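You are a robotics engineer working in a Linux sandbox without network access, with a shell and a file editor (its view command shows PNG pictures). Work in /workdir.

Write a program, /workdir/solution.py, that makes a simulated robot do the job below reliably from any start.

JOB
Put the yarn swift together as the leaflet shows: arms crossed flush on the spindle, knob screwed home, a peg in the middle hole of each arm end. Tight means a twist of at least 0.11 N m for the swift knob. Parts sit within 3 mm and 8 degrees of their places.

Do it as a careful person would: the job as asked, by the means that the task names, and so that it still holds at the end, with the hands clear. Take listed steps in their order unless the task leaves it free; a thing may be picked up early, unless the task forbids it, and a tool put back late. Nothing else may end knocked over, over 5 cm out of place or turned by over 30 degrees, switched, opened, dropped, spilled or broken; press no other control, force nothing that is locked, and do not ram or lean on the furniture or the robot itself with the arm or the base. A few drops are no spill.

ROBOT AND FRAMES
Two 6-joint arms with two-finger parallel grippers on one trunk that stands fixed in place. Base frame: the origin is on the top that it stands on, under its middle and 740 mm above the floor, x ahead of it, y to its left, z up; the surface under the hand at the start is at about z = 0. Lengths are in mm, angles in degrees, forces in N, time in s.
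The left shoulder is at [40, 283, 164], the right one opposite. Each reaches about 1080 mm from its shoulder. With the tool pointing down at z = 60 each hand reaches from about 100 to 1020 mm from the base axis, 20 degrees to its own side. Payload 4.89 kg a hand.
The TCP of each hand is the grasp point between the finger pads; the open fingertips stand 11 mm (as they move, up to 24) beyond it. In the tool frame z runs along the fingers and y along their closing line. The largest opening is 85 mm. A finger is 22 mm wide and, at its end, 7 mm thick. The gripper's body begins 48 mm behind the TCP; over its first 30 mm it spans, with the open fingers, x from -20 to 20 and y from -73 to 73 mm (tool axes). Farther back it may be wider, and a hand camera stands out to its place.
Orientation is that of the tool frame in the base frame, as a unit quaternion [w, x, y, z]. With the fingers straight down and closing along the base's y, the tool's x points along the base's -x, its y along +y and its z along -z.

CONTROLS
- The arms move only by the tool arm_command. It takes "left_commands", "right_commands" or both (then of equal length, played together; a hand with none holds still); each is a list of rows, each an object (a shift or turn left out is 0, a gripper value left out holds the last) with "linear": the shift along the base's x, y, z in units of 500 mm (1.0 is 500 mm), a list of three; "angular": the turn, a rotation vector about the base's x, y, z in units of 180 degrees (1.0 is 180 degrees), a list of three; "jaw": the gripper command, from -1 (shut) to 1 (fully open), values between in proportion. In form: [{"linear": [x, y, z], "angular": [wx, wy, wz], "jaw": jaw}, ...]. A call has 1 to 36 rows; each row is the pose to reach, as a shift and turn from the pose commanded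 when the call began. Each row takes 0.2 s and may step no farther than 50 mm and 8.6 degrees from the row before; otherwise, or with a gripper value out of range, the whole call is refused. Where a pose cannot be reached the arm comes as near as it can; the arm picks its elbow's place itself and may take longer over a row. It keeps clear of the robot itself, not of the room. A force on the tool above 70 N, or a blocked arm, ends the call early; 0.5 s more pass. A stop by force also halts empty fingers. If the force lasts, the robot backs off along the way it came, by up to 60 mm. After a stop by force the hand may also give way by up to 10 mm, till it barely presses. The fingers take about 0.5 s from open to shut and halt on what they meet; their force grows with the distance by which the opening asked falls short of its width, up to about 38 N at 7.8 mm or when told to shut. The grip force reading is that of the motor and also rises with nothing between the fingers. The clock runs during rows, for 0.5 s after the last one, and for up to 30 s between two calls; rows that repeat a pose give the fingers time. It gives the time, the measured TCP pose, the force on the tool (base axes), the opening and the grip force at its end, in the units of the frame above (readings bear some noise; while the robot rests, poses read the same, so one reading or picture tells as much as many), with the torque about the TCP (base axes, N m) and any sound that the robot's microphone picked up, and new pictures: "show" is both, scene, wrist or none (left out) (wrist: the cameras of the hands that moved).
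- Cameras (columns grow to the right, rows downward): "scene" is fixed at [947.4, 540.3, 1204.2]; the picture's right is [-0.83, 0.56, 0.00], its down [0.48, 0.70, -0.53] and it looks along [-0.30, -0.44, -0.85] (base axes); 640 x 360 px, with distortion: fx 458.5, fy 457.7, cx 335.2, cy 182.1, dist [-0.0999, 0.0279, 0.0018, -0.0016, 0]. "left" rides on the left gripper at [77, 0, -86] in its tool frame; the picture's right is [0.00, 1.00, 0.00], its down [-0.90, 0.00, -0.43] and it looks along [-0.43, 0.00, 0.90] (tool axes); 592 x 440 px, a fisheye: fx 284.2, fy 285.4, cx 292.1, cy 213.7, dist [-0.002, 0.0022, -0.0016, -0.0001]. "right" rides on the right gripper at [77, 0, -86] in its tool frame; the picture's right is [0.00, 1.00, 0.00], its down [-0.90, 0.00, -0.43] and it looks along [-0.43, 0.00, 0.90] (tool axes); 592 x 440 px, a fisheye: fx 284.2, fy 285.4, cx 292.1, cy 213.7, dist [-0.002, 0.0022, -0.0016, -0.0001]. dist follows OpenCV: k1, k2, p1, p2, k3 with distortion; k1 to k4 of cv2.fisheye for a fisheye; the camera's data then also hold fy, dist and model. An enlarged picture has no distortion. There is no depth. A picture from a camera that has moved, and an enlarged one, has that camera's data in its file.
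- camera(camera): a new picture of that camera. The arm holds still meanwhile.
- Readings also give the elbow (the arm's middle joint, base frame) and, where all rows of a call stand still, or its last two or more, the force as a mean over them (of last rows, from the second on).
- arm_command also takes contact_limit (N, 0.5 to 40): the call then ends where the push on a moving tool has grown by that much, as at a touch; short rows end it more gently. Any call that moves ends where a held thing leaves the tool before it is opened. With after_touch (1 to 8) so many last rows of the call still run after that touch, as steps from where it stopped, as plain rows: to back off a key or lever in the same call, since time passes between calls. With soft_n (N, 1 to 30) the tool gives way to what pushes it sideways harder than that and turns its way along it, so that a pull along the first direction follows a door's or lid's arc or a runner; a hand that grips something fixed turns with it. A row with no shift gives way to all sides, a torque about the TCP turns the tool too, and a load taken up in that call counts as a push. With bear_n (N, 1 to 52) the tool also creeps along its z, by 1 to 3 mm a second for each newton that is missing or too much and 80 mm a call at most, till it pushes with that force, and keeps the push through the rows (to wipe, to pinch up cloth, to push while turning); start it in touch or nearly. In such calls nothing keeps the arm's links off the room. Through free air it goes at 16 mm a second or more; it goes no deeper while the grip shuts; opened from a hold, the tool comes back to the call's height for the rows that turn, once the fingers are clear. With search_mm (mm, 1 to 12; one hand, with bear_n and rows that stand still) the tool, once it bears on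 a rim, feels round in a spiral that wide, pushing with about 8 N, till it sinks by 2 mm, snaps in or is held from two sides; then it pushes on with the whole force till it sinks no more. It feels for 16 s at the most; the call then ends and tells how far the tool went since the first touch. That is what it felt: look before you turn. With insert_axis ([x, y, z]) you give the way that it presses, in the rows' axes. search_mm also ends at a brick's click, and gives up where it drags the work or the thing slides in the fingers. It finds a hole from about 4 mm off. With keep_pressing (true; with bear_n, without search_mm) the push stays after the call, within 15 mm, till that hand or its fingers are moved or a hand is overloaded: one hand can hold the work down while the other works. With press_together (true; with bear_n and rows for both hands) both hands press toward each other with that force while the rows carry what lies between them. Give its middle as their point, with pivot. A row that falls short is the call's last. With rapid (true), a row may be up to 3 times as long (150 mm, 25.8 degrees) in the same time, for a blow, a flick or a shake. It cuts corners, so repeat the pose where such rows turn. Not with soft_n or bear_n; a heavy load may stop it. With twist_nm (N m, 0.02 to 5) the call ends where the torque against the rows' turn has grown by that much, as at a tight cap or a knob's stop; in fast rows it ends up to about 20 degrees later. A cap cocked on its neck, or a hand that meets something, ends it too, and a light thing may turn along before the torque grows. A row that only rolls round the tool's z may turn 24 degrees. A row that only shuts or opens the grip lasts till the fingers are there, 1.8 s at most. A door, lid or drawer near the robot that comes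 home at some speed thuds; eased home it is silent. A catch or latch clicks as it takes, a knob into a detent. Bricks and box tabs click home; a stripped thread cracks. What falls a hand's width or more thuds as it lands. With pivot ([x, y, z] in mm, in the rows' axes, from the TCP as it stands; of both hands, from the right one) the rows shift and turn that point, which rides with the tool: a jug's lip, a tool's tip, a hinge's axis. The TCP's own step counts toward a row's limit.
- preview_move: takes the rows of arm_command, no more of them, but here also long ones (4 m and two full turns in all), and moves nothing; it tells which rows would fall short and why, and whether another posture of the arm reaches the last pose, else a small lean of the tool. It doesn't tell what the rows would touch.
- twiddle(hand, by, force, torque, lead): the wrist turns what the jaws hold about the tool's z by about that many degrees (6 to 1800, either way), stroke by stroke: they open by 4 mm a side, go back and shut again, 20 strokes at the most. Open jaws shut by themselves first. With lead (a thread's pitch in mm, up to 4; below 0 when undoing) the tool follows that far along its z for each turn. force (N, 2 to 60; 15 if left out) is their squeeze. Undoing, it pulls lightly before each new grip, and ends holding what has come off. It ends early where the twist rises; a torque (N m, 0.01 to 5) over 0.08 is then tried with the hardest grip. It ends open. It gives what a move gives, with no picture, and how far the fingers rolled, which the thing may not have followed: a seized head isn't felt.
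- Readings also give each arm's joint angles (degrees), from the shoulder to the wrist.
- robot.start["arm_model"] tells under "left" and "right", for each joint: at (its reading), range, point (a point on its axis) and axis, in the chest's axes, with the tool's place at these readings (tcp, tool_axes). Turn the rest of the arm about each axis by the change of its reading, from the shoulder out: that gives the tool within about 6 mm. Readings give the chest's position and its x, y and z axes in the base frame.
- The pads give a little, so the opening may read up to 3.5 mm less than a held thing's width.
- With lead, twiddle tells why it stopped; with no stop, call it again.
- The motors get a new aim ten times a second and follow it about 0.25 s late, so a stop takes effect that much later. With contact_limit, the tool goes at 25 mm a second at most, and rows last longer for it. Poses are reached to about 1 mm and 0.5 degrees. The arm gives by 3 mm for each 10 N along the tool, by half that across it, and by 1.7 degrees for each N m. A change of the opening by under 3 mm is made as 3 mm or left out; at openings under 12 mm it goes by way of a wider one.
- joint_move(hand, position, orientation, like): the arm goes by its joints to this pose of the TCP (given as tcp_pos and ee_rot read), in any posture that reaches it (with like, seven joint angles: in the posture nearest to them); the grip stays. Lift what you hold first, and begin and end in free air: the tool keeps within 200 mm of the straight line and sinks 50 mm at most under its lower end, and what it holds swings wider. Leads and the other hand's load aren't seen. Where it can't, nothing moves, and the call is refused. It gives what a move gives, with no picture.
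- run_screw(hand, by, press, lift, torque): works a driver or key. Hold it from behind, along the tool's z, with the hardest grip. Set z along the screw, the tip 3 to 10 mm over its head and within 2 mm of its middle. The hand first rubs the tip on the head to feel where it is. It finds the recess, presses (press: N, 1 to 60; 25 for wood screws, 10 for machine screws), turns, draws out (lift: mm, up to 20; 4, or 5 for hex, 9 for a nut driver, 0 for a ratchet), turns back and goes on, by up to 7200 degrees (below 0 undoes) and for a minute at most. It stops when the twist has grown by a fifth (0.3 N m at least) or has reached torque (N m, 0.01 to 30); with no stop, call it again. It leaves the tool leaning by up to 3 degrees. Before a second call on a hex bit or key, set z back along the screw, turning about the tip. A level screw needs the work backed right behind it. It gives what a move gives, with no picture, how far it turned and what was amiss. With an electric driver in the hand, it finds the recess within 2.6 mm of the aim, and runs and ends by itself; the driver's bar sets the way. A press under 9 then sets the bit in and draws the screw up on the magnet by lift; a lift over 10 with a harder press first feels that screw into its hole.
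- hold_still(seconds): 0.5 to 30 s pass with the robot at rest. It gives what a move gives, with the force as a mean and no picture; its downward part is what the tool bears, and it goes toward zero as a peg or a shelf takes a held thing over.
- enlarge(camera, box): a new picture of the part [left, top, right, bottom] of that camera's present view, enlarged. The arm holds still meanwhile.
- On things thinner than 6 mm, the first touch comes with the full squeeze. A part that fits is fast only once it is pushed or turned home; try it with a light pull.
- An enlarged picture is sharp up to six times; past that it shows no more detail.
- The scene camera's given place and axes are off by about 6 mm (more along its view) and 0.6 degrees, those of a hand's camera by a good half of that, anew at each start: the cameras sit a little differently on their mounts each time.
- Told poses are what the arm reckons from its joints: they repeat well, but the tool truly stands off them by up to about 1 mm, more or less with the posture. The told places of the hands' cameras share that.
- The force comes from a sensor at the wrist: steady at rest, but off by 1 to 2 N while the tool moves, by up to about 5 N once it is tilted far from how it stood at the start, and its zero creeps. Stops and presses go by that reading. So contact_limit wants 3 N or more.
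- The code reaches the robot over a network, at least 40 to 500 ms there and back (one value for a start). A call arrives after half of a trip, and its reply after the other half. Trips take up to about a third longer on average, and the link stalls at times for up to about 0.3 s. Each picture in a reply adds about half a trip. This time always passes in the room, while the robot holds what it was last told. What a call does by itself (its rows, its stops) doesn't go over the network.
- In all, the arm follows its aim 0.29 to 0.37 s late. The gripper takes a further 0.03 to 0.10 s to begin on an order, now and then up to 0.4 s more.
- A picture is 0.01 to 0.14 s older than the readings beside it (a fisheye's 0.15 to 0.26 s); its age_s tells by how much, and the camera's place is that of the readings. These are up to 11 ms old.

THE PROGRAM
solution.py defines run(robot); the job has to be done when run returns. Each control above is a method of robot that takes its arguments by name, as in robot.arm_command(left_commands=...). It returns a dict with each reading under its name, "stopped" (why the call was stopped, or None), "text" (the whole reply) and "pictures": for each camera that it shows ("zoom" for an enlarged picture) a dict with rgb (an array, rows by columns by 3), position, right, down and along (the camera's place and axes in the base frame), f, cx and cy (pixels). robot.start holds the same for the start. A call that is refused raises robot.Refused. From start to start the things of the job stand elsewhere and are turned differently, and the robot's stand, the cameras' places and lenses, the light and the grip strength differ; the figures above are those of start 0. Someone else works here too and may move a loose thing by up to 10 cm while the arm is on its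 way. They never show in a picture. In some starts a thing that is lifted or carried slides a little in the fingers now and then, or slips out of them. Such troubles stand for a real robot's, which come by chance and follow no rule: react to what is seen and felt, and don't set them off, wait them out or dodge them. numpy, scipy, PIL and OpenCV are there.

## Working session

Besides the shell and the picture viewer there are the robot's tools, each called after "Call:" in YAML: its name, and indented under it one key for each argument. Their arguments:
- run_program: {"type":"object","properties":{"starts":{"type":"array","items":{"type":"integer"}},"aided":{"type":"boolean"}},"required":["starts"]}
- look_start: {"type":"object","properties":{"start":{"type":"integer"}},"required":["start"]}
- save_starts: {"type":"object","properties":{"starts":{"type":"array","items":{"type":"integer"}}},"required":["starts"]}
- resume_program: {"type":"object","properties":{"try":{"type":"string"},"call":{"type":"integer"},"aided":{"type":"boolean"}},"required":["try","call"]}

Start 0 reads:
clock: 0.0
left_tcp_pos: [516.9, 218.5, 262.8]
left_ee_rot: [0.0, 0.0, 1.0, 0.0]
left_contact_force: [0.0, 0.0, 0.0]
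left_ft_torque: [0.0, 0.0, 0.0]
left_width: 85.3
left_grip_force: 0.0
left_joint angles: [8.2, -0.2, 0.0, 102.6, 102.4, 90.0, 8.2]
left_elbow: [56.9, 412.9, 589.0]
right_tcp_pos: [597.8, -265.7, 332.1]
right_ee_rot: [0.0, 0.0, 1.0, 0.001]
right_contact_force: [0.0, 0.0, 0.0]
right_ft_torque: [0.0, 0.0, 0.0]
right_width: 85.3
right_grip_force: 0.0
right_joint angles: [2.1, 7.0, 0.0, 84.7, 91.7, 89.9, 2.1]
right_elbow: [111.0, -411.0, 586.0]
chest position: [0.1, -0.1, 164.1]
chest axes: [[1.0, 0.0, 0.0], [0.0, 1.0, 0.0], [0.0, 0.0, 1.0]]
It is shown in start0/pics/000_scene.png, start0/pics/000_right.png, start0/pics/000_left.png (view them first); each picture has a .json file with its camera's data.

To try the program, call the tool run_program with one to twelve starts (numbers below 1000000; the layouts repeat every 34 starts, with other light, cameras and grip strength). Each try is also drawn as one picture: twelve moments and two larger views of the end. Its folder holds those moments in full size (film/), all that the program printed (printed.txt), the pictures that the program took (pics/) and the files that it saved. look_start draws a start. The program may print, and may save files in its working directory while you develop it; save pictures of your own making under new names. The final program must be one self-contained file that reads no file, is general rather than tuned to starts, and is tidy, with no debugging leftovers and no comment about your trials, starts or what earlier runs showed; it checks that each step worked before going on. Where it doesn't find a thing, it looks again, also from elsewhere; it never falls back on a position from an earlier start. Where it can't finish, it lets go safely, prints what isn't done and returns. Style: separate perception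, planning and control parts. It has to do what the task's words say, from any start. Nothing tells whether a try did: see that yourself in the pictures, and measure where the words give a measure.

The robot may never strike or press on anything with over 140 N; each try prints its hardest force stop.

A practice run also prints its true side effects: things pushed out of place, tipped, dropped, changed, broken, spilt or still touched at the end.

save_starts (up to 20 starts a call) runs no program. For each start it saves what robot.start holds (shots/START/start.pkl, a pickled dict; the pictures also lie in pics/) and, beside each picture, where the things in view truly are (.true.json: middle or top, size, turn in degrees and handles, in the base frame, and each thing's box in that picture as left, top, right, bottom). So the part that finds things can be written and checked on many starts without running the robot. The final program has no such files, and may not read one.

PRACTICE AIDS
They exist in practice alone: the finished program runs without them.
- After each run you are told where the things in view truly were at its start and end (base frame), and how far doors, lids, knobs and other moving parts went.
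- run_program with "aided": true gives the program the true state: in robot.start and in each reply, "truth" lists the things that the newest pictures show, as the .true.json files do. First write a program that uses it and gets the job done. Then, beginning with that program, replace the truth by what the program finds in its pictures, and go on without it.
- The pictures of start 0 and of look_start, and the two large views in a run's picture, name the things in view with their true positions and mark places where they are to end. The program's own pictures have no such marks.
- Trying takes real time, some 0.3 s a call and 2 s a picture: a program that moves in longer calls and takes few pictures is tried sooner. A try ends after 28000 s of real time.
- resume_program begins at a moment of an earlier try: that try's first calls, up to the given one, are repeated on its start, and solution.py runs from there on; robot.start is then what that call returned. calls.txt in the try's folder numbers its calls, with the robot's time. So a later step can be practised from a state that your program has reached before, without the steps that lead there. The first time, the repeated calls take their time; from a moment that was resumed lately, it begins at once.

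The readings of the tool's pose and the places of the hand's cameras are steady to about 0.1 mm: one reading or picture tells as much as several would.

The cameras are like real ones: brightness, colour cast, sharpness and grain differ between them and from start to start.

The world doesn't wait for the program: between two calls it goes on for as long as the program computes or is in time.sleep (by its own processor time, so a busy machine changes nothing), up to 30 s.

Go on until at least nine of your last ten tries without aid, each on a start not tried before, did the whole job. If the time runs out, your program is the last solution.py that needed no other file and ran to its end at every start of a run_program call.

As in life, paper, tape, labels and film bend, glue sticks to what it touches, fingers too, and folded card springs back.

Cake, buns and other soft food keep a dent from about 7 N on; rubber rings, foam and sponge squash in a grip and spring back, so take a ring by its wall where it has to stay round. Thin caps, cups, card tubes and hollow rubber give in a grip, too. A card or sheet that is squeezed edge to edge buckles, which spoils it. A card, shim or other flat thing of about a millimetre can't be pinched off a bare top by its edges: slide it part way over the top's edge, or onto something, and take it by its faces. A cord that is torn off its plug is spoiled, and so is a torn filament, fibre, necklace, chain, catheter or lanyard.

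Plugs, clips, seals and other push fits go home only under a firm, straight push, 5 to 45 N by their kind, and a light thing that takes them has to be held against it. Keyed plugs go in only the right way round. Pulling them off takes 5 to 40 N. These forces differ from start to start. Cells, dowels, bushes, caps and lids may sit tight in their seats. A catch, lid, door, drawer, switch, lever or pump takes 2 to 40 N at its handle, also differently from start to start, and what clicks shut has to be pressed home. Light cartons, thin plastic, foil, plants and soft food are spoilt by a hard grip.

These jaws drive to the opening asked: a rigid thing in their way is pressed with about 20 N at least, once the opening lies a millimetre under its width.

```bash
cd /workdir; ls -laR . | head -60; cat start0/pics/*.json; nproc; python3 -V
```

```text
.:
total 16
drwxr-xr-x  4 agent agent 4096 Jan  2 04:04 .
drwxr-xr-x 22 root  root  4096 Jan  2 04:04 ..
drwxr-xr-x  2 agent agent 4096 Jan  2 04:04 pics
drwxr-xr-x  3 agent agent 4096 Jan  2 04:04 start0

./pics:
total 8
drwxr-xr-x 2 agent agent 4096 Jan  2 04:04 .
drwxr-xr-x 4 agent agent 4096 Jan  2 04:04 ..

./start0:
total 12
drwxr-xr-x 3 agent agent 4096 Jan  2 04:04 .
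drwxr-xr-x 4 agent agent 4096 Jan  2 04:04 ..
drwxr-xr-x 2 agent agent 4096 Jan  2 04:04 pics

./start0/pics:
total 1096
drwxr-xr-x 2 agent agent   4096 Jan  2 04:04 .
drwxr-xr-x 3 agent agent   4096 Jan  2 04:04 ..
-rw-r--r-- 1 agent agent    271 Jan  1  1970 000_left.json
-rw-r--r-- 1 agent agent 374498 Jan  1  1970 000_left.png
-rw-r--r-- 1 agent agent    269 Jan  1  1970 000_right.json
-rw-r--r-- 1 agent agent 388987 Jan  1  1970 000_right.png
-rw-r--r-- 1 agent agent    275 Jan  1  1970 000_scene.json
-rw-r--r-- 1 agent agent 333528 Jan  1  1970 000_scene.png
{"position": [439.2, 219.6, 347.3], "right": [0.0007, 1.0, -0.0001], "down": [0.9027, -0.0006, 0.4303], "along": [0.4303, -0.0004, -0.9027], "f": 284.2, "cx": 292.1, "cy": 213.7, "fy": 285.4, "dist": [-0.002, 0.0022, -0.0016, -0.0001], "model": "fisheye", "age_s": 0.226}{"position": [521.4, -264.8, 418.4], "right": [0.0006, 1.0, 0.0009], "down": [0.9027, -0.001, 0.4302], "along": [0.4302, 0.0006, -0.9027], "f": 284.2, "cx": 292.1, "cy": 213.7, "fy": 285.4, "dist": [-0.002, 0.0022, -0.0016, -0.0001], "model": "fisheye", "age_s": 0.171}{"position": [947.4, 540.3, 1204.2], "right": [-0.8266, 0.5627, 0.0], "down": [0.4769, 0.7005, -0.5309], "along": [-0.2988, -0.4389, -0.8474], "f": 458.5, "cx": 335.2, "cy": 182.1, "fy": 457.7, "dist": [-0.0999, 0.0279, 0.0018, -0.0016, 0], "model": "radial", "age_s": 0.088}2
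Python 3.13.15
```

View /workdir/start0/pics/000_scene.png

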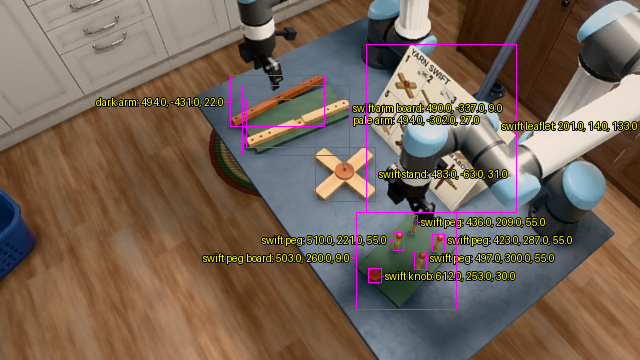

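View /workdir/start0/pics/000_left.png

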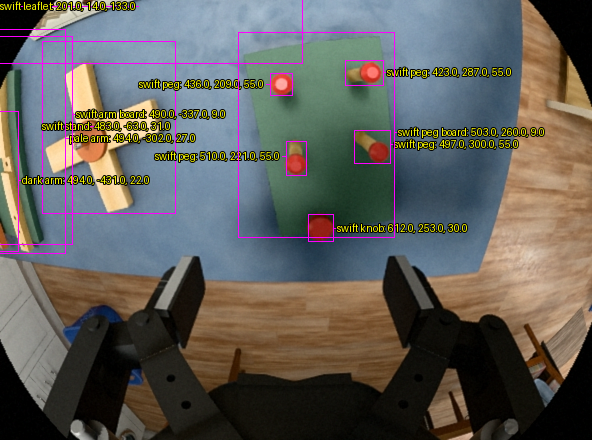

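View /workdir/start0/pics/000_right.png

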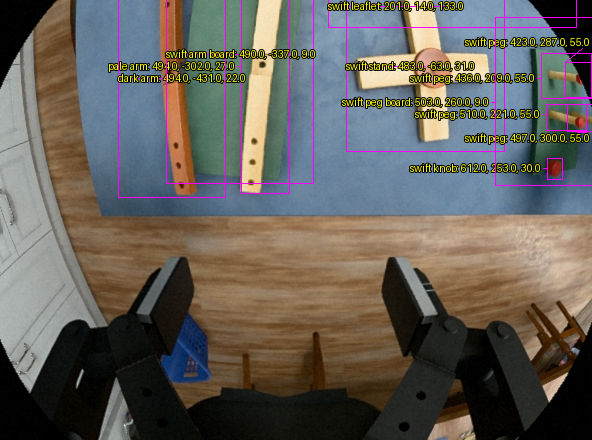

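Call:
save_starts:
  starts: [0,1,2,3,4,5,6,7,8,9,10,11,12,13,14,15,16,17,18,19]

```text
shots/0: start.pkl, pics/000_scene.true.json, pics/000_right.true.json, pics/000_left.true.json
shots/1: start.pkl, pics/000_scene.true.json, pics/000_right.true.json, pics/000_left.true.json
shots/2: start.pkl, pics/000_scene.true.json, pics/000_right.true.json, pics/000_left.true.json
shots/3: start.pkl, pics/000_scene.true.json, pics/000_right.true.json, pics/000_left.true.json
shots/4: start.pkl, pics/000_scene.true.json, pics/000_right.true.json, pics/000_left.true.json
shots/5: start.pkl, pics/000_scene.true.json, pics/000_right.true.json, pics/000_left.true.json
shots/6: start.pkl, pics/000_scene.true.json, pics/000_right.true.json, pics/000_left.true.json
shots/7: start.pkl, pics/000_scene.true.json, pics/000_right.true.json, pics/000_left.true.json
shots/8: start.pkl, pics/000_scene.true.json, pics/000_right.true.json, pics/000_left.true.json
shots/9: start.pkl, pics/000_scene.true.json, pics/000_right.true.json, pics/000_left.true.json
shots/10: start.pkl, pics/000_scene.true.json, pics/000_right.true.json, pics/000_left.true.json
shots/11: start.pkl, pics/000_scene.true.json, pics/000_right.true.json, pics/000_left.true.json
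shots/12: start.pkl, pics/000_scene.true.json, pics/000_right.true.json, pics/000_left.true.json
shots/13: start.pkl, pics/000_scene.true.json, pics/000_right.true.json, pics/000_left.true.json
shots/14: start.pkl, pics/000_scene.true.json, pics/000_right.true.json, pics/000_left.true.json
shots/15: start.pkl, pics/000_scene.true.json, pics/000_right.true.json, pics/000_left.true.json
shots/16: start.pkl, pics/000_scene.true.json, pics/000_right.true.json, pics/000_left.true.json
shots/17: start.pkl, pics/000_scene.true.json, pics/000_right.true.json, pics/000_left.true.json
shots/18: start.pkl, pics/000_scene.true.json, pics/000_right.true.json, pics/000_left.true.json
shots/19: start.pkl, pics/000_scene.true.json, pics/000_right.true.json, pics/000_left.true.json
```

Call:
look_start:
  start: 1

```text
clock: 0.0
left_tcp_pos: [502.0, 250.9, 311.3]
left_ee_rot: [0.001, 0.0, 1.0, 0.0]
left_contact_force: [0.0, 0.0, 0.0]
left_ft_torque: [0.0, 0.0, 0.0]
left_width: 85.2
left_grip_force: 0.0
left_joint angles: [4.5, -5.0, 0.0, 100.0, 95.1, 90.0, 4.5]
left_elbow: [23.0, 416.0, 587.1]
right_tcp_pos: [516.1, -219.7, 278.4]
right_ee_rot: [0.0, 0.0, 1.0, 0.0]
right_contact_force: [0.0, 0.0, 0.0]
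right_ft_torque: [0.0, 0.0, 0.0]
right_width: 85.2
right_grip_force: 0.0
right_joint angles: [8.1, -0.8, 0.0, 100.9, 100.1, 90.0, 8.1]
right_elbow: [52.9, -414.1, 589.0]
chest position: [0.0, 0.0, 163.8]
chest axes: [[1.0, 0.0, 0.0], [0.0, 1.0, 0.0], [0.0, 0.0, 1.0]]
pictures: runs/002_start1/pics/000_scene.png, runs/002_start1/pics/000_right.png, runs/002_start1/pics/000_left.png
```

```bash
cd /workdir; cat shots/0/pics/000_scene.true.json; echo; python3 -c "
import pickle
d=pickle.load(open('shots/0/start.pkl','rb'))
for k,v in d.items():
    if k=='pictures':
        for c,p in v.items(): print(c,{a:(b if a!='rgb' else b.shape) for a,b in p.items()})
    else: print(k,repr(v))
"; ls runs runs/*
```

```text
{"time_s": 0.0, "things": [{"name": "swift stand", "centre": [483.0, -63.0, 31.0], "size": [220.0, 220.0, 62.0], "yaw": -79.0, "tilt": 0, "foot_top_z": [0.0, 62.0], "box": [315, 147, 375, 201]}, {"name": "pale arm", "centre": [494.0, -302.0, 27.0], "size": [360.0, 28.0, 18.0], "yaw": 173.0, "tilt": 0, "foot_top_z": [18.0, 36.0], "box": [246, 99, 349, 147]}, {"name": "dark arm", "centre": [494.0, -431.0, 22.0], "size": [360.0, 28.0, 18.0], "yaw": 2.0, "tilt": 18, "foot_top_z": [0.0, 43.0], "box": [230, 75, 324, 126]}, {"name": "swift peg", "centre": [436.0, 209.0, 55.0], "size": [19.0, 19.0, 98.0], "yaw": 100.0, "tilt": 0, "foot_top_z": [6.0, 104.0], "box": [411, 215, 417, 233]}, {"name": "swift peg", "centre": [423.0, 287.0, 55.0], "size": [19.0, 19.0, 98.0], "yaw": 100.0, "tilt": 0, "foot_top_z": [6.0, 104.0], "box": [432, 234, 444, 251]}, {"name": "swift peg", "centre": [510.0, 221.0, 55.0], "size": [19.0, 19.0, 98.0], "yaw": 100.0, "tilt": 0, "foot_top_z": [6.0, 104.0], "box": [393, 232, 403, 250]}, {"name": "swift peg", "centre": [497.0, 300.0, 55.0], "size":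 [19.0, 19.0, 98.0], "yaw": 100.0, "tilt": 0, "foot_top_z": [6.0, 104.0], "box": [414, 251, 426, 269]}, {"name": "swift knob", "centre": [612.0, 253.0, 30.0], "size": [33.0, 33.0, 23.0], "yaw": 134.0, "tilt": 0, "foot_top_z": [18.0, 41.0], "box": [368, 268, 381, 282]}, {"name": "swift peg board", "centre": [503.0, 260.0, 9.0], "size": [160.0, 240.0, 18.0], "yaw": 100.0, "tilt": 0, "foot_top_z": [0.0, 18.0], "box": [356, 212, 456, 309]}, {"name": "swift arm board", "centre": [490.0, -337.0, 9.0], "size": [150.0, 330.0, 18.0], "yaw": 83.0, "tilt": 0, "foot_top_z": [0.0, 18.0], "box": [242, 85, 349, 155]}, {"name": "swift leaflet", "centre": [201.0, 14.0, 133.0], "size": [420.0, 193.0, 265.0], "yaw": 90.0, "tilt": 0, "foot_top_z": [0.0, 265.0], "box": [366, 44, 516, 212]}]}
stopped None
text 'clock: 0.0\nleft_tcp_pos: [516.9, 218.5, 262.8]\nleft_ee_rot: [0.0, 0.0, 1.0, 0.0]\nleft_contact_force: [0.0, 0.0, 0.0]\nleft_ft_torque: [0.0, 0.0, 0.0]\nleft_width: 85.3\nleft_grip_force: 0.0\nleft_joint angles: [8.2, -0.2, 0.0, 102.6, 102.4, 90.0, 8.2]\nleft_elbow: [56.9, 412.9, 589.0]\nright_tcp_pos: [597.8, -265.7, 332.1]\nright_ee_rot: [0.0, 0.0, 1.0, 0.001]\nright_contact_force: [0.0, 0.0, 0.0]\nright_ft_torque: [0.0, 0.0, 0.0]\nright_width: 85.3\nright_grip_force: 0.0\nright_joint angles: [2.1, 7.0, 0.0, 84.7, 91.7, 89.9, 2.1]\nright_elbow: [111.0, -411.0, 586.0]\nchest position: [0.1, -0.1, 164.1]\nchest axes: [[1.0, 0.0, 0.0], [0.0, 1.0, 0.0], [0.0, 0.0, 1.0]]'
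clock 0.0
left_tcp_pos [516.9, 218.5, 262.8]
left_ee_rot [0.0, 0.0, 1.0, 0.0]
left_contact_force [0.0, 0.0, 0.0]
left_ft_torque [0.0, 0.0, 0.0]
left_width 85.3
left_grip_force 0.0
left_joint angles [8.2, -0.2, 0.0, 102.6, 102.4, 90.0, 8.2]
left_elbow [56.9, 412.9, 589.0]
right_tcp_pos [597.8, -265.7, 332.1]
right_ee_rot [0.0, 0.0, 1.0, 0.001]
right_contact_force [0.0, 0.0, 0.0]
right_ft_torque [0.0, 0.0, 0.0]
right_width 85.3
right_grip_force 0.0
right_joint angles [2.1, 7.0, 0.0, 84.7, 91.7, 89.9, 2.1]
right_elbow [111.0, -411.0, 586.0]
chest position [0.1, -0.1, 164.1]
chest axes [[1.0, 0.0, 0.0], [0.0, 1.0, 0.0], [0.0, 0.0, 1.0]]
scene {'position': array([ 947.4,  540.3, 1204.2]), 'right': array([-0.8266,  0.5627,  0.    ]), 'down': array([ 0.4769,  0.7005, -0.5309]), 'along': array([-0.2988, -0.4389, -0.8474]), 'f': 458.5, 'cx': 335.2, 'cy': 182.1, 'fy': 457.7, 'dist': array([-0.0999,  0.0279,  0.0018, -0.0016,  0.    ]), 'model': 'radial', 'age_s': 0.088, 'rgb': (360, 640, 3)}
right {'position': array([ 521.4, -264.8,  418.4]), 'right': array([6.e-04, 1.e+00, 9.e-04]), 'down': array([ 0.9027, -0.001 ,  0.4302]), 'along': array([ 4.302e-01,  6.000e-04, -9.027e-01]), 'f': 284.2, 'cx': 292.1, 'cy': 213.7, 'fy': 285.4, 'dist': array([-0.002 ,  0.0022, -0.0016, -0.0001]), 'model': 'fisheye', 'age_s': 0.171, 'rgb': (440, 592, 3)}
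left {'position': array([439.2, 219.6, 347.3]), 'right': array([ 7.e-04,  1.e+00, -1.e-04]), 'down': array([ 9.027e-01, -6.000e-04,  4.303e-01]), 'along': array([ 4.303e-01, -4.000e-04, -9.027e-01]), 'f': 284.2, 'cx': 292.1, 'cy': 213.7, 'fy': 285.4, 'dist': array([-0.002 ,  0.0022, -0.0016, -0.0001]), 'model': 'fisheye', 'age_s': 0.226, 'rgb': (440, 592, 3)}
arm_model {'left': {'at': [8.23, -0.24, 0.0, 102.64, 102.39, 89.99, 8.23], 'range': [[-170.0, 170.0], [-95.0, 112.0], [0.0, 0.0], [2.0, 164.0], [-66.0, 273.0], [-170.0, 170.0], [-175.0, 175.0]], 'point': [[60.0, 420.0, 0.0], [40.2, 283.4, 0.0], [40.2, 283.4, 0.0], [57.2, 413.3, 425.0], [436.1, 358.5, 340.9], [417.9, 232.8, 340.9], [516.9, 218.5, 240.8]], 'axis': [[0.0, 0.0, -1.0], [0.1432, 0.9897, 0.0], [0.0, 0.0, 0.0], [0.1432, 0.9897, 0.0], [-0.1432, -0.9897, 0.0], [0.9897, -0.1432, -0.0001], [0.0001, 0.0001, 1.0]], 'slides': [False, False, False, False, False, False, False], 'tcp': [516.9, 218.5, 98.8], 'tool_axes': [[-1.0, 0.0001, 0.0001], [0.0001, 1.0, -0.0001], [-0.0001, -0.0001, -1.0]]}, 'right': {'at': [2.14, 6.98, 0.0, 84.72, 91.67, 89.94, 2.13], 'range': [[-170.0, 170.0], [-95.0, 112.0], [0.0, 0.0], [2.0, 164.0], [-66.0, 273.0], [-170.0, 170.0], [-175.0, 175.0]], 'point': [[60.0, -420.0, 0.0], [54.8, -282.1, 0.0], [54.8, -282.1, 0.0], [111.3, -411.1, 421.9], [502.9, -396.5, 410.3], [498.1, -269.5, 410.3], [598.0, -265.7, 310.2]], 'axis': [[0.0, 0.0, 1.0], [-0.0373, 0.9993, 0.0], [0.0, 0.0, 0.0], [-0.0373, 0.9993, 0.0], [0.0373, -0.9993, 0.0], [-0.9993, -0.0373, 0.0005], [-0.0006, 0.001, -1.0]], 'slides': [False, False, False, False, False, False, False], 'tcp': [597.9, -265.6, 168.2], 'tool_axes': [[-1.0, -0.0001, 0.0006], [-0.0001, 1.0, 0.001], [-0.0006, 0.001, -1.0]]}}
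runs:
002_start1

runs/002_start1:
pics
```

View /workdir/runs/002_start1/pics/000_scene.png

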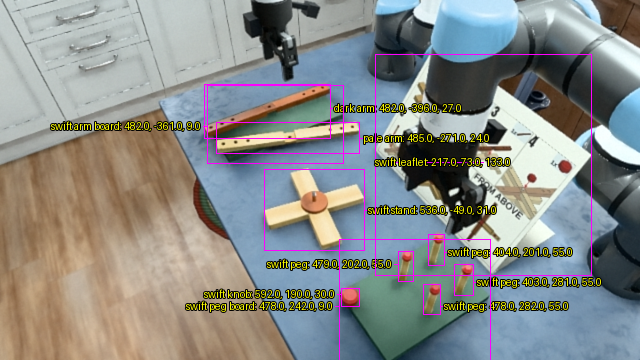

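Call:
save_starts:
  starts: [20,21,22,23,24,25,26,27,28,29,30,31,32,33]

```text
shots/20: start.pkl, pics/000_scene.true.json, pics/000_right.true.json, pics/000_left.true.json
shots/21: start.pkl, pics/000_scene.true.json, pics/000_right.true.json, pics/000_left.true.json
shots/22: start.pkl, pics/000_scene.true.json, pics/000_right.true.json, pics/000_left.true.json
shots/23: start.pkl, pics/000_scene.true.json, pics/000_right.true.json, pics/000_left.true.json
shots/24: start.pkl, pics/000_scene.true.json, pics/000_right.true.json, pics/000_left.true.json
shots/25: start.pkl, pics/000_scene.true.json, pics/000_right.true.json, pics/000_left.true.json
shots/26: start.pkl, pics/000_scene.true.json, pics/000_right.true.json, pics/000_left.true.json
shots/27: start.pkl, pics/000_scene.true.json, pics/000_right.true.json, pics/000_left.true.json
shots/28: start.pkl, pics/000_scene.true.json, pics/000_right.true.json, pics/000_left.true.json
shots/29: start.pkl, pics/000_scene.true.json, pics/000_right.true.json, pics/000_left.true.json
shots/30: start.pkl, pics/000_scene.true.json, pics/000_right.true.json, pics/000_left.true.json
shots/31: start.pkl, pics/000_scene.true.json, pics/000_right.true.json, pics/000_left.true.json
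shots/32: start.pkl, pics/000_scene.true.json, pics/000_right.true.json, pics/000_left.true.json
shots/33: start.pkl, pics/000_scene.true.json, pics/000_right.true.json, pics/000_left.true.json
```

```bash
cd /workdir; cat > tab.py <<'E'
import json,pickle
for s in range(34):
    T={}
    for c in ['scene','left','right']:
        for t in json.load(open(f'shots/{s}/pics/000_{c}.true.json'))['things']:
            T[(t['name'],tuple(t['centre']))]=t
    d=pickle.load(open(f'shots/{s}/start.pkl','rb'))
    print('==',s,d['left_tcp_pos'],d['right_tcp_pos'],d['pictures']['scene']['position'],d['pictures']['scene']['f'],d['pictures']['left']['f'],d['pictures']['left']['rgb'].shape,d['pictures']['left']['model'])
    for k,t in T.items():
        if t['name']=='swift peg' and t['tilt']==0:
            continue
        print('  ',t['name'].replace('swift ',''),[int(x) for x in t['centre']],[int(x) for x in t['size']],int(t['yaw']),t['tilt'],end=';')
    print('\n   pegs',[[int(x) for x in t['centre']]+[int(t['size'][0]),int(t['size'][2])] for k,t in T.items() if t['name']=='swift peg'])
E
python3 tab.py
```

```text
== 0 [516.9, 218.5, 262.8] [597.8, -265.7, 332.1] [ 947.4  540.3 1204.2] 458.5 284.2 (440, 592, 3) fisheye
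   stand [483, -63, 31] [220, 220, 62] -79 0;   pale arm [494, -302, 27] [360, 28, 18] 173 0;   dark arm [494, -431, 22] [360, 28, 18] 2 18;   knob [612, 253, 30] [33, 33, 23] 134 0;   peg board [503, 260, 9] [160, 240, 18] 100 0;   arm board [490, -337, 9] [150, 330, 18] 83 0;   leaflet [201, 14, 133] [420, 193, 265] 90 0;
   pegs [[436, 209, 55, 19, 98], [423, 287, 55, 19, 98], [510, 221, 55, 19, 98], [497, 300, 55, 19, 98]]
== 1 [502.0, 250.9, 311.3] [516.1, -219.7, 278.4] [828.1 530.8 809.5] 458.5 284.2 (440, 592, 3) fisheye
   stand [536, -49, 31] [220, 220, 62] 80 0;   pale arm [485, -271, 24] [360, 28, 18] -15 14;   dark arm [482, -396, 27] [360, 28, 18] -180 0;   knob [592, 190, 30] [33, 33, 23] -8 0;   peg board [478, 242, 9] [160, 240, 18] 91 0;   arm board [482, -361, 9] [150, 330, 18] 90 0;   leaflet [217, 73, 133] [420, 193, 265] 90 0;
   pegs [[404, 201, 55, 19, 98], [403, 281, 55, 19, 98], [479, 202, 55, 19, 98], [478, 282, 55, 19, 98]]
== 2 [514.3, 224.0, 271.0] [546.3, -127.8, 331.3] [876.6 596.1 721.6] 412.7 284.2 (440, 592, 3) fisheye
   stand [457, -5, 31] [220, 220, 62] -25 0;   pale arm [486, -290, 27] [360, 28, 18] -179 0;   dark arm [488, -360, 27] [360, 28, 18] -179 0;   knob [578, 326, 30] [33, 33, 23] -17 0;   peg board [506, 257, 9] [160, 240, 18] 91 0;   arm board [487, -325, 9] [150, 330, 18] 91 0;   leaflet [179, -32, 133] [420, 193, 265] 85 0;
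   pegs [[432, 215, 55, 19, 98], [430, 295, 55, 19, 98], [507, 217, 55, 19, 98], [505, 297, 55, 19, 98]]
== 3 [515.1, 223.0, 292.6] [496.2, -261.7, 261.4] [999.9 424.8 746.7] 380.8 284.2 (440, 592, 3) fisheye
   stand [529, -106, 31] [220, 220, 62] -133 0;   pale arm [493, -384, 27] [360, 28, 18] -172 0;   dark arm [502, -487, 27] [360, 28, 18] -6 0;   knob [635, 237, 30] [33, 33, 23] 3 0;   peg board [510, 196, 9] [160, 240, 18] 75 0;   arm board [498, -419, 9] [150, 330, 18] 98 0;   leaflet [175, -20, 133] [420, 193, 265] 87 0;
   pegs [[428, 176, 55, 19, 98], [448, 254, 55, 19, 98], [500, 157, 55, 19, 98], [521, 235, 55, 19, 98]]
== 4 [542.4, 140.2, 328.2] [515.5, -221.4, 335.4] [957.4 513.5 647.6] 458.5 284.2 (440, 592, 3) fisheye
   stand [475, -94, 31] [220, 220, 62] -146 0;   pale arm [469, -348, 27] [360, 28, 18] -179 0;   dark arm [469, -418, 27] [360, 28, 18] -179 0;   knob [510, 208, 30] [33, 33, 23] -171 0;   peg board [436, 197, 9] [160, 240, 18] 71 0;   arm board [469, -383, 9] [150, 330, 18] 91 0;
   pegs [[352, 184, 55, 19, 98], [378, 259, 55, 19, 98], [423, 159, 55, 19, 98], [449, 235, 55, 19, 98]]
== 5 [515.0, 222.5, 298.7] [547.1, -238.6, 293.5] [1080.2 -403.7  761.7] 428.8 284.2 (440, 592, 3) fisheye
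   stand [538, -43, 31] [220, 220, 62] 14 0;   pale arm [501, -263, 27] [360, 28, 18] -177 0;   dark arm [505, -333, 27] [360, 28, 18] -177 0;   knob [577, 321, 30] [33, 33, 23] 56 0;   peg board [501, 258, 9] [160, 240, 18] 90 0;   arm board [503, -298, 9] [150, 330, 18] 93 0;   leaflet [205, 37, 133] [420, 193, 265] 99 0;
   pegs [[426, 218, 55, 19, 98], [427, 298, 55, 19, 98], [501, 218, 55, 19, 98], [502, 298, 55, 19, 98]]
== 6 [500.6, 253.7, 333.3] [575.1, -167.9, 323.7] [950.  551.4 748.4] 436.8 284.2 (440, 592, 3) fisheye
   stand [496, 7, 31] [220, 220, 62] -99 0;   pale arm [510, -300, 27] [360, 28, 18] 174 0;   dark arm [503, -369, 27] [360, 28, 18] 174 0;   knob [583, 330, 30] [33, 33, 23] -74 0;   peg board [497, 273, 9] [160, 240, 18] 107 0;   arm board [507, -335, 9] [150, 330, 18] 84 0;   leaflet [217, 24, 133] [420, 193, 265] 94 0;
   pegs [[437, 213, 55, 19, 98], [413, 289, 55, 19, 98], [509, 235, 55, 19, 98], [485, 311, 55, 19, 98]]
== 7 [570.1, 270.4, 322.0] [532.3, -281.1, 334.8] [991.8 434.  740. ] 458.5 284.2 (440, 592, 3) fisheye
   stand [485, -63, 31] [220, 220, 62] 31 0;   pale arm [445, -380, 27] [360, 28, 18] 159 0;   dark arm [421, -463, 27] [360, 28, 18] -11 0;   knob [606, 150, 12] [33, 33, 23] 175 180;   peg board [428, 206, 9] [160, 240, 18] 97 0;   arm board [432, -413, 9] [150, 330, 18] 69 0;
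   pegs [[359, 157, 55, 19, 98], [349, 236, 55, 19, 98], [433, 166, 55, 19, 98], [424, 245, 55, 19, 98]]
== 8 [654.4, 389.6, 253.1] [559.1, -46.9, 246.7] [1403.5  887.6 1292.3] 458.5 284.2 (440, 592, 3) fisheye
   stand [509, 29, 31] [220, 220, 62] -113 0;   pale arm [504, -206, 27] [360, 28, 18] -178 0;   dark arm [507, -276, 27] [360, 28, 18] -178 0;   knob [623, 310, 30] [33, 33, 23] -153 0;   peg board [517, 346, 9] [160, 240, 18] 78 0;   arm board [505, -241, 9] [150, 330, 18] 92 0;   leaflet [189, -26, 133] [420, 193, 265] 86 0;
   pegs [[435, 322, 55, 19, 98], [452, 400, 55, 19, 98], [509, 306, 55, 19, 98], [525, 385, 55, 19, 98]]
== 9 [513.3, 226.7, 348.7] [357.9, -151.6, 310.3] [1164.7  574.2 1040.7] 458.5 284.2 (440, 592, 3) fisheye
   stand [521, -69, 31] [220, 220, 62] 9 0;   pale arm [454, -389, 27] [360, 28, 18] 176 0;   dark arm [447, -477, 27] [360, 28, 18] -177 0;   knob [524, 165, 30] [33, 33, 23] -73 0;   leaflet [173, -110, 133] [420, 193, 265] 90 0;   peg board [447, 198, 9] [160, 240, 18] 104 0;   arm board [452, -424, 9] [150, 330, 18] 86 0;
   pegs [[384, 141, 55, 19, 98], [365, 219, 55, 19, 98], [457, 159, 55, 19, 98], [438, 237, 55, 19, 98]]
== 10 [542.4, 144.5, 268.4] [486.2, -280.0, 345.7] [1100.6  397.4  662.2] 434.4 284.2 (440, 592, 3) fisheye
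   stand [466, -79, 31] [220, 220, 62] -163 0;   pale arm [514, -397, 27] [360, 28, 18] -179 0;   dark arm [515, -467, 27] [360, 28, 18] -179 0;   knob [586, 253, 30] [33, 33, 23] 97 0;   peg board [510, 190, 9] [160, 240, 18] 85 0;   arm board [515, -432, 9] [150, 330, 18] 91 0;   leaflet [182, -16, 133] [420, 193, 265] 84 0;
   pegs [[432, 156, 55, 19, 98], [438, 236, 55, 19, 98], [506, 150, 55, 19, 98], [513, 230, 55, 19, 98]]
== 11 [601.4, 214.7, 268.7] [508.5, -236.1, 346.7] [1021.8 -635.8 1160.5] 456.7 284.2 (440, 592, 3) fisheye
   stand [511, -57, 31] [220, 220, 62] 156 0;   pale arm [516, -306, 27] [360, 28, 18] 173 0;   dark arm [507, -375, 27] [360, 28, 18] 173 0;   knob [566, 296, 30] [33, 33, 23] -99 0;   peg board [506, 257, 9] [160, 240, 18] 96 0;   arm board [512, -340, 9] [150, 330, 18] 83 0;
   pegs [[435, 209, 55, 19, 98], [427, 288, 55, 19, 98], [510, 217, 55, 19, 98], [501, 296, 55, 19, 98]]
== 12 [535.2, 299.0, 284.1] [545.9, -238.4, 284.7] [935.3 486.7 770.3] 458.5 284.2 (440, 592, 3) fisheye
   stand [495, -12, 31] [220, 220, 62] -164 0;   pale arm [498, -276, 27] [360, 28, 18] 177 0;   dark arm [495, -346, 27] [360, 28, 18] 177 0;   knob [581, 239, 30] [33, 33, 23] 72 0;   peg board [503, 254, 9] [160, 240, 18] 95 0;   arm board [496, -311, 9] [150, 330, 18] 87 0;   leaflet [209, 75, 133] [420, 193, 265] 90 0;
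   pegs [[431, 208, 55, 19, 98], [425, 288, 55, 19, 98], [506, 214, 55, 19, 98], [500, 294, 55, 19, 98]]
== 13 [579.7, 282.2, 330.4] [639.6, -285.7, 320.9] [1053.3  665.4 1083.2] 458.5 284.2 (440, 592, 3) fisheye
   stand [499, -95, 31] [220, 220, 62] -120 0;   pale arm [502, -323, 27] [360, 28, 18] -12 0;   dark arm [511, -404, 27] [360, 28, 18] 170 0;   knob [610, 326, 30] [33, 33, 23] 14 0;   peg board [510, 266, 9] [160, 240, 18] 102 0;   arm board [516, -369, 9] [150, 330, 18] 80 0;
   pegs [[445, 211, 55, 19, 98], [428, 290, 55, 19, 98], [518, 227, 55, 19, 98], [502, 305, 55, 19, 98]]
== 14 [575.5, 173.5, 265.2] [532.3, -177.6, 279.9] [978.5 632.7 545.9] 458.5 284.2 (440, 592, 3) fisheye
   stand [529, -97, 31] [220, 220, 62] 127 0;   pale arm [498, -328, 27] [360, 28, 18] -174 0;   dark arm [505, -398, 27] [360, 28, 18] -174 0;   knob [616, 209, 30] [33, 33, 23] 81 0;   peg board [496, 238, 9] [160, 240, 18] 92 0;   arm board [501, -363, 9] [150, 330, 18] 96 0;   leaflet [225, 81, 133] [420, 193, 265] 87 0;
   pegs [[422, 195, 55, 19, 98], [420, 275, 55, 19, 98], [497, 198, 55, 19, 98], [495, 278, 55, 19, 98]]
== 15 [559.7, 362.7, 342.6] [587.2, -219.5, 287.5] [1004.9  506.7  760.2] 382.3 284.2 (440, 592, 3) fisheye
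   stand [506, -23, 31] [220, 220, 62] -131 0;   pale arm [494, -273, 27] [360, 28, 18] -175 0;   dark arm [500, -343, 27] [360, 28, 18] -175 0;   knob [660, 375, 12] [33, 33, 23] -82 180;   arm board [497, -308, 9] [150, 330, 18] 95 0;   peg board [500, 274, 9] [160, 240, 18] 101 0;
   pegs [[433, 221, 55, 19, 98], [419, 299, 55, 19, 98], [507, 234, 55, 19, 98], [492, 313, 55, 19, 98]]
== 16 [492.7, 268.9, 310.7] [526.8, -192.8, 270.1] [1204.   792.1  890. ] 458.5 284.2 (440, 592, 3) fisheye
   stand [506, -34, 31] [220, 220, 62] 154 0;   pale arm [508, -325, 27] [360, 28, 18] 174 0;   dark arm [501, -395, 27] [360, 28, 18] 174 0;   knob [610, 331, 30] [33, 33, 23] 145 0;   peg board [529, 252, 9] [160, 240, 18] 90 0;   arm board [504, -360, 9] [150, 330, 18] 84 0;   leaflet [205, 34, 133] [420, 193, 265] 93 0;
   pegs [[453, 213, 55, 19, 98], [454, 293, 55, 19, 98], [528, 212, 55, 19, 98], [529, 292, 55, 19, 98]]
== 17 [579.9, 274.1, 314.4] [610.8, -296.6, 258.8] [1121.7 -866.4  957.9] 458.5 284.2 (440, 592, 3) fisheye
   stand [489, -88, 31] [220, 220, 62] 50 0;   pale arm [520, -345, 27] [360, 28, 18] 170 0;   dark arm [507, -414, 27] [360, 28, 18] 170 0;   knob [571, 167, 30] [33, 33, 23] 78 0;   arm board [513, -380, 9] [150, 330, 18] 80 0;   peg board [497, 247, 9] [160, 240, 18] 83 0;
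   pegs [[418, 216, 55, 19, 98], [428, 295, 55, 19, 98], [492, 207, 55, 19, 98], [502, 286, 55, 19, 98]]
== 18 [526.5, 192.9, 310.0] [553.8, -247.1, 320.1] [ 754.8 -109.1 1088.8] 392.7 284.2 (440, 592, 3) fisheye
   stand [543, -112, 31] [220, 220, 62] -158 0;   pale arm [482, -324, 27] [360, 28, 18] 6 0;   dark arm [492, -419, 27] [360, 28, 18] -173 0;   knob [538, 228, 30] [33, 33, 23] 112 0;   peg board [486, 259, 9] [160, 240, 18] 94 0;   arm board [488, -384, 9] [150, 330, 18] 97 0;   leaflet [199, 90, 133] [420, 193, 265] 92 0;
   pegs [[414, 214, 55, 19, 98], [408, 293, 55, 19, 98], [489, 219, 55, 19, 98], [483, 299, 55, 19, 98]]
== 19 [637.2, 264.6, 282.6] [543.5, -267.1, 293.6] [1317.6 -865.8 1402.3] 458.5 284.2 (440, 592, 3) fisheye
   stand [481, -63, 31] [220, 220, 62] 60 0;   pale arm [513, -348, 27] [360, 28, 18] 175 0;   dark arm [507, -418, 27] [360, 28, 18] 175 0;   knob [590, 227, 30] [33, 33, 23] -157 0;   peg board [515, 267, 9] [160, 240, 18] 101 0;   arm board [510, -383, 9] [150, 330, 18] 85 0;
   pegs [[449, 214, 55, 19, 98], [434, 292, 55, 19, 98], [522, 228, 55, 19, 98], [507, 307, 55, 19, 98]]
== 20 [489.5, 274.4, 323.9] [518.4, -214.3, 354.9] [ 864.3 -718.4  646.6] 342.2 284.2 (440, 592, 3) fisheye
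   stand [491, -43, 31] [220, 220, 62] -121 0;   pale arm [494, -302, 27] [360, 28, 18] -174 0;   dark arm [501, -372, 27] [360, 28, 18] -174 0;   knob [609, 279, 30] [33, 33, 23] 150 0;   peg board [498, 247, 9] [160, 240, 18] 79 0;   arm board [497, -337, 9] [150, 330, 18] 96 0;   leaflet [198, 45, 133] [420, 193, 265] 82 0;
   pegs [[417, 222, 55, 19, 98], [433, 301, 55, 19, 98], [490, 207, 55, 19, 98], [506, 286, 55, 19, 98]]
== 21 [501.9, 251.7, 350.9] [529.5, -185.1, 341.5] [1067.3 -883.1  970.8] 458.5 284.2 (440, 592, 3) fisheye
   stand [549, -17, 31] [220, 220, 62] 117 0;   pale arm [481, -269, 27] [360, 28, 18] 20 0;   dark arm [507, -358, 27] [360, 28, 18] -161 0;   knob [577, 206, 30] [33, 33, 23] 114 0;   peg board [509, 237, 9] [160, 240, 18] 87 0;   arm board [496, -325, 9] [150, 330, 18] 109 0;   leaflet [207, 65, 133] [420, 193, 265] 82 0;
   pegs [[431, 202, 55, 19, 98], [436, 282, 55, 19, 98], [506, 198, 55, 19, 98], [511, 277, 55, 19, 98]]
== 22 [570.6, 192.3, 342.8] [528.4, -189.7, 261.6] [793.4 624.8 753. ] 447.9 284.2 (440, 592, 3) fisheye
   stand [514, -48, 31] [220, 220, 62] -70 0;   pale arm [500, -339, 27] [360, 28, 18] 164 0;   dark arm [481, -407, 27] [360, 28, 18] 164 0;   knob [645, 233, 30] [33, 33, 23] 64 0;   arm board [491, -373, 9] [150, 330, 18] 74 0;   peg board [531, 244, 9] [160, 240, 18] 91 0;   leaflet [208, 74, 133] [420, 193, 265] 101 0;
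   pegs [[457, 202, 55, 19, 98], [455, 282, 55, 19, 98], [532, 204, 55, 19, 98], [530, 284, 55, 19, 98]]
== 23 [503.2, 248.7, 319.4] [594.3, -214.8, 332.7] [1311.7  967.2 1299.8] 458.5 284.2 (440, 592, 3) fisheye
   stand [496, -16, 31] [220, 220, 62] 3 0;   pale arm [480, -237, 27] [360, 28, 18] -5 0;   dark arm [457, -353, 27] [360, 28, 18] -169 0;   knob [669, 371, 12] [33, 33, 23] -65 0;   peg board [467, 266, 9] [160, 240, 18] 87 0;   arm board [450, -319, 9] [150, 330, 18] 101 0;   leaflet [183, 39, 133] [420, 193, 265] 93 0;
   pegs [[390, 229, 55, 19, 98], [394, 309, 55, 19, 98], [465, 226, 55, 19, 98], [468, 306, 55, 19, 98]]
== 24 [398.4, 258.3, 291.6] [547.9, -121.5, 258.3] [929.2 966.2 976. ] 458.5 284.2 (440, 592, 3) fisheye
   stand [540, 3, 31] [220, 220, 62] 119 0;   pale arm [489, -257, 27] [360, 28, 18] -174 0;   dark arm [497, -327, 27] [360, 28, 18] -174 0;   knob [576, 423, 30] [33, 33, 23] 80 0;   peg board [496, 326, 9] [160, 240, 18] 113 0;   arm board [493, -292, 9] [150, 330, 18] 96 0;   leaflet [175, 37, 133] [420, 193, 265] 94 0;
   pegs [[443, 260, 55, 19, 98], [411, 333, 55, 19, 98], [512, 290, 55, 19, 98], [480, 363, 55, 19, 98]]
== 25 [511.4, 231.0, 347.6] [523.2, -202.8, 339.2] [1033.4 -506.2  795. ] 392.2 284.2 (440, 592, 3) fisheye
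   stand [466, -62, 31] [220, 220, 62] -1 0;   pale arm [476, -316, 27] [360, 28, 18] 172 0;   dark arm [485, -386, 27] [360, 28, 18] 172 0;   knob [594, 229, 30] [33, 33, 23] 135 0;   peg board [530, 259, 9] [160, 240, 18] 91 0;   arm board [490, -352, 9] [150, 330, 18] 82 0;
   pegs [[456, 217, 55, 19, 98], [454, 297, 55, 19, 98], [531, 219, 55, 19, 98], [530, 299, 55, 19, 98]]
== 26 [515.1, 338.4, 280.1] [553.0, -93.8, 265.8] [999.9 521.7 771.4] 369.2 284.2 (440, 592, 3) fisheye
   stand [465, 18, 31] [220, 220, 62] 176 0;   pale arm [490, -236, 27] [360, 28, 18] 177 0;   dark arm [526, -304, 27] [360, 28, 18] 2 0;   knob [642, 396, 12] [33, 33, 23] -77 180;   peg board [483, 336, 9] [160, 240, 18] 97 0;   arm board [488, -271, 9] [150, 330, 18] 87 0;   leaflet [190, -7, 133] [420, 193, 265] 91 0;
   pegs [[414, 286, 55, 19, 98], [404, 366, 55, 19, 98], [488, 296, 55, 19, 98], [478, 375, 55, 19, 98]]
== 27 [526.3, 194.8, 246.8] [522.4, -203.8, 327.0] [ 722.4  -54.9 1062.1] 369.8 284.2 (440, 592, 3) fisheye
   stand [473, -66, 31] [220, 220, 62] 21 0;   pale arm [492, -363, 27] [360, 28, 18] 175 0;   dark arm [463, -435, 27] [360, 28, 18] -180 0;   knob [607, 225, 30] [33, 33, 23] 78 0;   peg board [501, 198, 9] [160, 240, 18] 101 0;   arm board [489, -398, 9] [150, 330, 18] 85 0;   leaflet [199, -94, 133] [420, 193, 265] 88 0;
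   pegs [[435, 145, 55, 19, 98], [420, 223, 55, 19, 98], [509, 158, 55, 19, 98], [494, 237, 55, 19, 98]]
== 28 [670.7, 415.1, 261.1] [546.7, -123.8, 264.8] [1080.8 -901.3  823.2] 458.5 284.2 (440, 592, 3) fisheye
   stand [483, -15, 31] [220, 220, 62] -119 0;   pale arm [490, -242, 27] [360, 28, 18] -172 0;   dark arm [500, -312, 27] [360, 28, 18] -172 0;   knob [598, 367, 30] [33, 33, 23] 173 0;   peg board [520, 340, 9] [160, 240, 18] 94 0;   arm board [495, -277, 9] [150, 330, 18] 98 0;   leaflet [179, -4, 133] [420, 193, 265] 90 0;
   pegs [[448, 295, 55, 19, 98], [442, 375, 55, 19, 98], [523, 300, 55, 19, 98], [517, 380, 55, 19, 98]]
== 29 [583.7, 291.5, 312.9] [583.7, -221.6, 344.8] [1065.1 -639.9  665.1] 386.9 284.2 (440, 592, 3) fisheye
   stand [558, 6, 31] [220, 220, 62] -100 0;   pale arm [505, -322, 27] [360, 28, 18] 174 0;   dark arm [498, -392, 27] [360, 28, 18] 174 0;   knob [615, 340, 14] [33, 33, 23] 83 44;   peg board [493, 248, 9] [160, 240, 18] 99 0;   arm board [501, -357, 9] [150, 330, 18] 84 0;
   pegs [[425, 197, 55, 19, 98], [413, 276, 55, 19, 98], [499, 208, 55, 19, 98], [487, 287, 55, 19, 98]]
== 30 [460.4, 320.8, 264.1] [547.4, -122.7, 318.0] [ 986.4 -704.6  715.1] 394.5 284.2 (440, 592, 3) fisheye
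   stand [496, 34, 31] [220, 220, 62] -70 0;   pale arm [500, -234, 25] [360, 28, 18] -20 20;   dark arm [494, -383, 27] [360, 28, 18] -26 0;   knob [627, 341, 30] [33, 33, 23] -141 0;   peg board [518, 301, 9] [160, 240, 18] 80 0;   leaflet [223, 137, 133] [420, 193, 265] 94 0;   arm board [495, -317, 9] [150, 330, 18] 81 0;
   pegs [[437, 275, 55, 19, 98], [451, 354, 55, 19, 98], [511, 262, 55, 19, 98], [525, 340, 55, 19, 98]]
== 31 [589.6, 356.0, 287.4] [662.8, -213.0, 270.3] [ 684.4   24.8 1045.1] 411.0 284.2 (440, 592, 3) fisheye
   stand [470, -29, 31] [220, 220, 62] 154 0;   pale arm [519, -254, 27] [360, 28, 18] 179 0;   dark arm [518, -324, 27] [360, 28, 18] 179 0;   knob [626, 188, 30] [33, 33, 23] -98 0;   peg board [509, 256, 9] [160, 240, 18] 92 0;   arm board [518, -289, 9] [150, 330, 18] 89 0;
   pegs [[436, 214, 55, 19, 98], [433, 294, 55, 19, 98], [511, 216, 55, 19, 98], [508, 296, 55, 19, 98]]
== 32 [500.2, 367.3, 286.9] [560.4, -23.9, 309.5] [837.9 582.1 831.5] 383.2 284.2 (440, 592, 3) fisheye
   stand [481, 65, 31] [220, 220, 62] -131 0;   pale arm [503, -200, 27] [360, 28, 18] -166 0;   dark arm [520, -267, 27] [360, 28, 18] -166 0;   knob [640, 309, 30] [33, 33, 23] 111 0;   peg board [527, 359, 9] [160, 240, 18] 93 0;   arm board [512, -233, 9] [150, 330, 18] 104 0;   leaflet [198, -11, 133] [420, 193, 265] 88 0;
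   pegs [[455, 315, 55, 19, 98], [450, 395, 55, 19, 98], [530, 319, 55, 19, 98], [525, 399, 55, 19, 98]]
== 33 [542.6, 250.6, 328.0] [511.8, -227.7, 337.0] [1011.9 -655.   769.8] 344.5 284.2 (440, 592, 3) fisheye
   stand [501, -51, 31] [220, 220, 62] 163 0;   pale arm [514, -334, 27] [360, 28, 18] -169 0;   dark arm [517, -475, 14] [360, 28, 18] -172 90;   knob [615, 179, 30] [33, 33, 23] 139 0;   peg board [528, 239, 9] [160, 240, 18] 91 0;   arm board [521, -368, 9] [150, 330, 18] 101 0;   leaflet [219, -6, 133] [420, 193, 265] 93 0;
   pegs [[454, 197, 55, 19, 98], [452, 277, 55, 19, 98], [529, 199, 55, 19, 98], [527, 279, 55, 19, 98]]
```

```bash
cd /workdir; mkdir -p tmp; python3 -c "
from PIL import Image
for k in range(3):
    W=Image.new('RGB',(1920,1440))
    for i in range(12):
        s=k*12+i
        if s>33: break
        W.paste(Image.open(f'shots/{s}/pics/000_scene.png'),((i%3)*640,(i//3)*360))
    W.save(f'tmp/m{k}.png')
"
```

```text
(no output)
```

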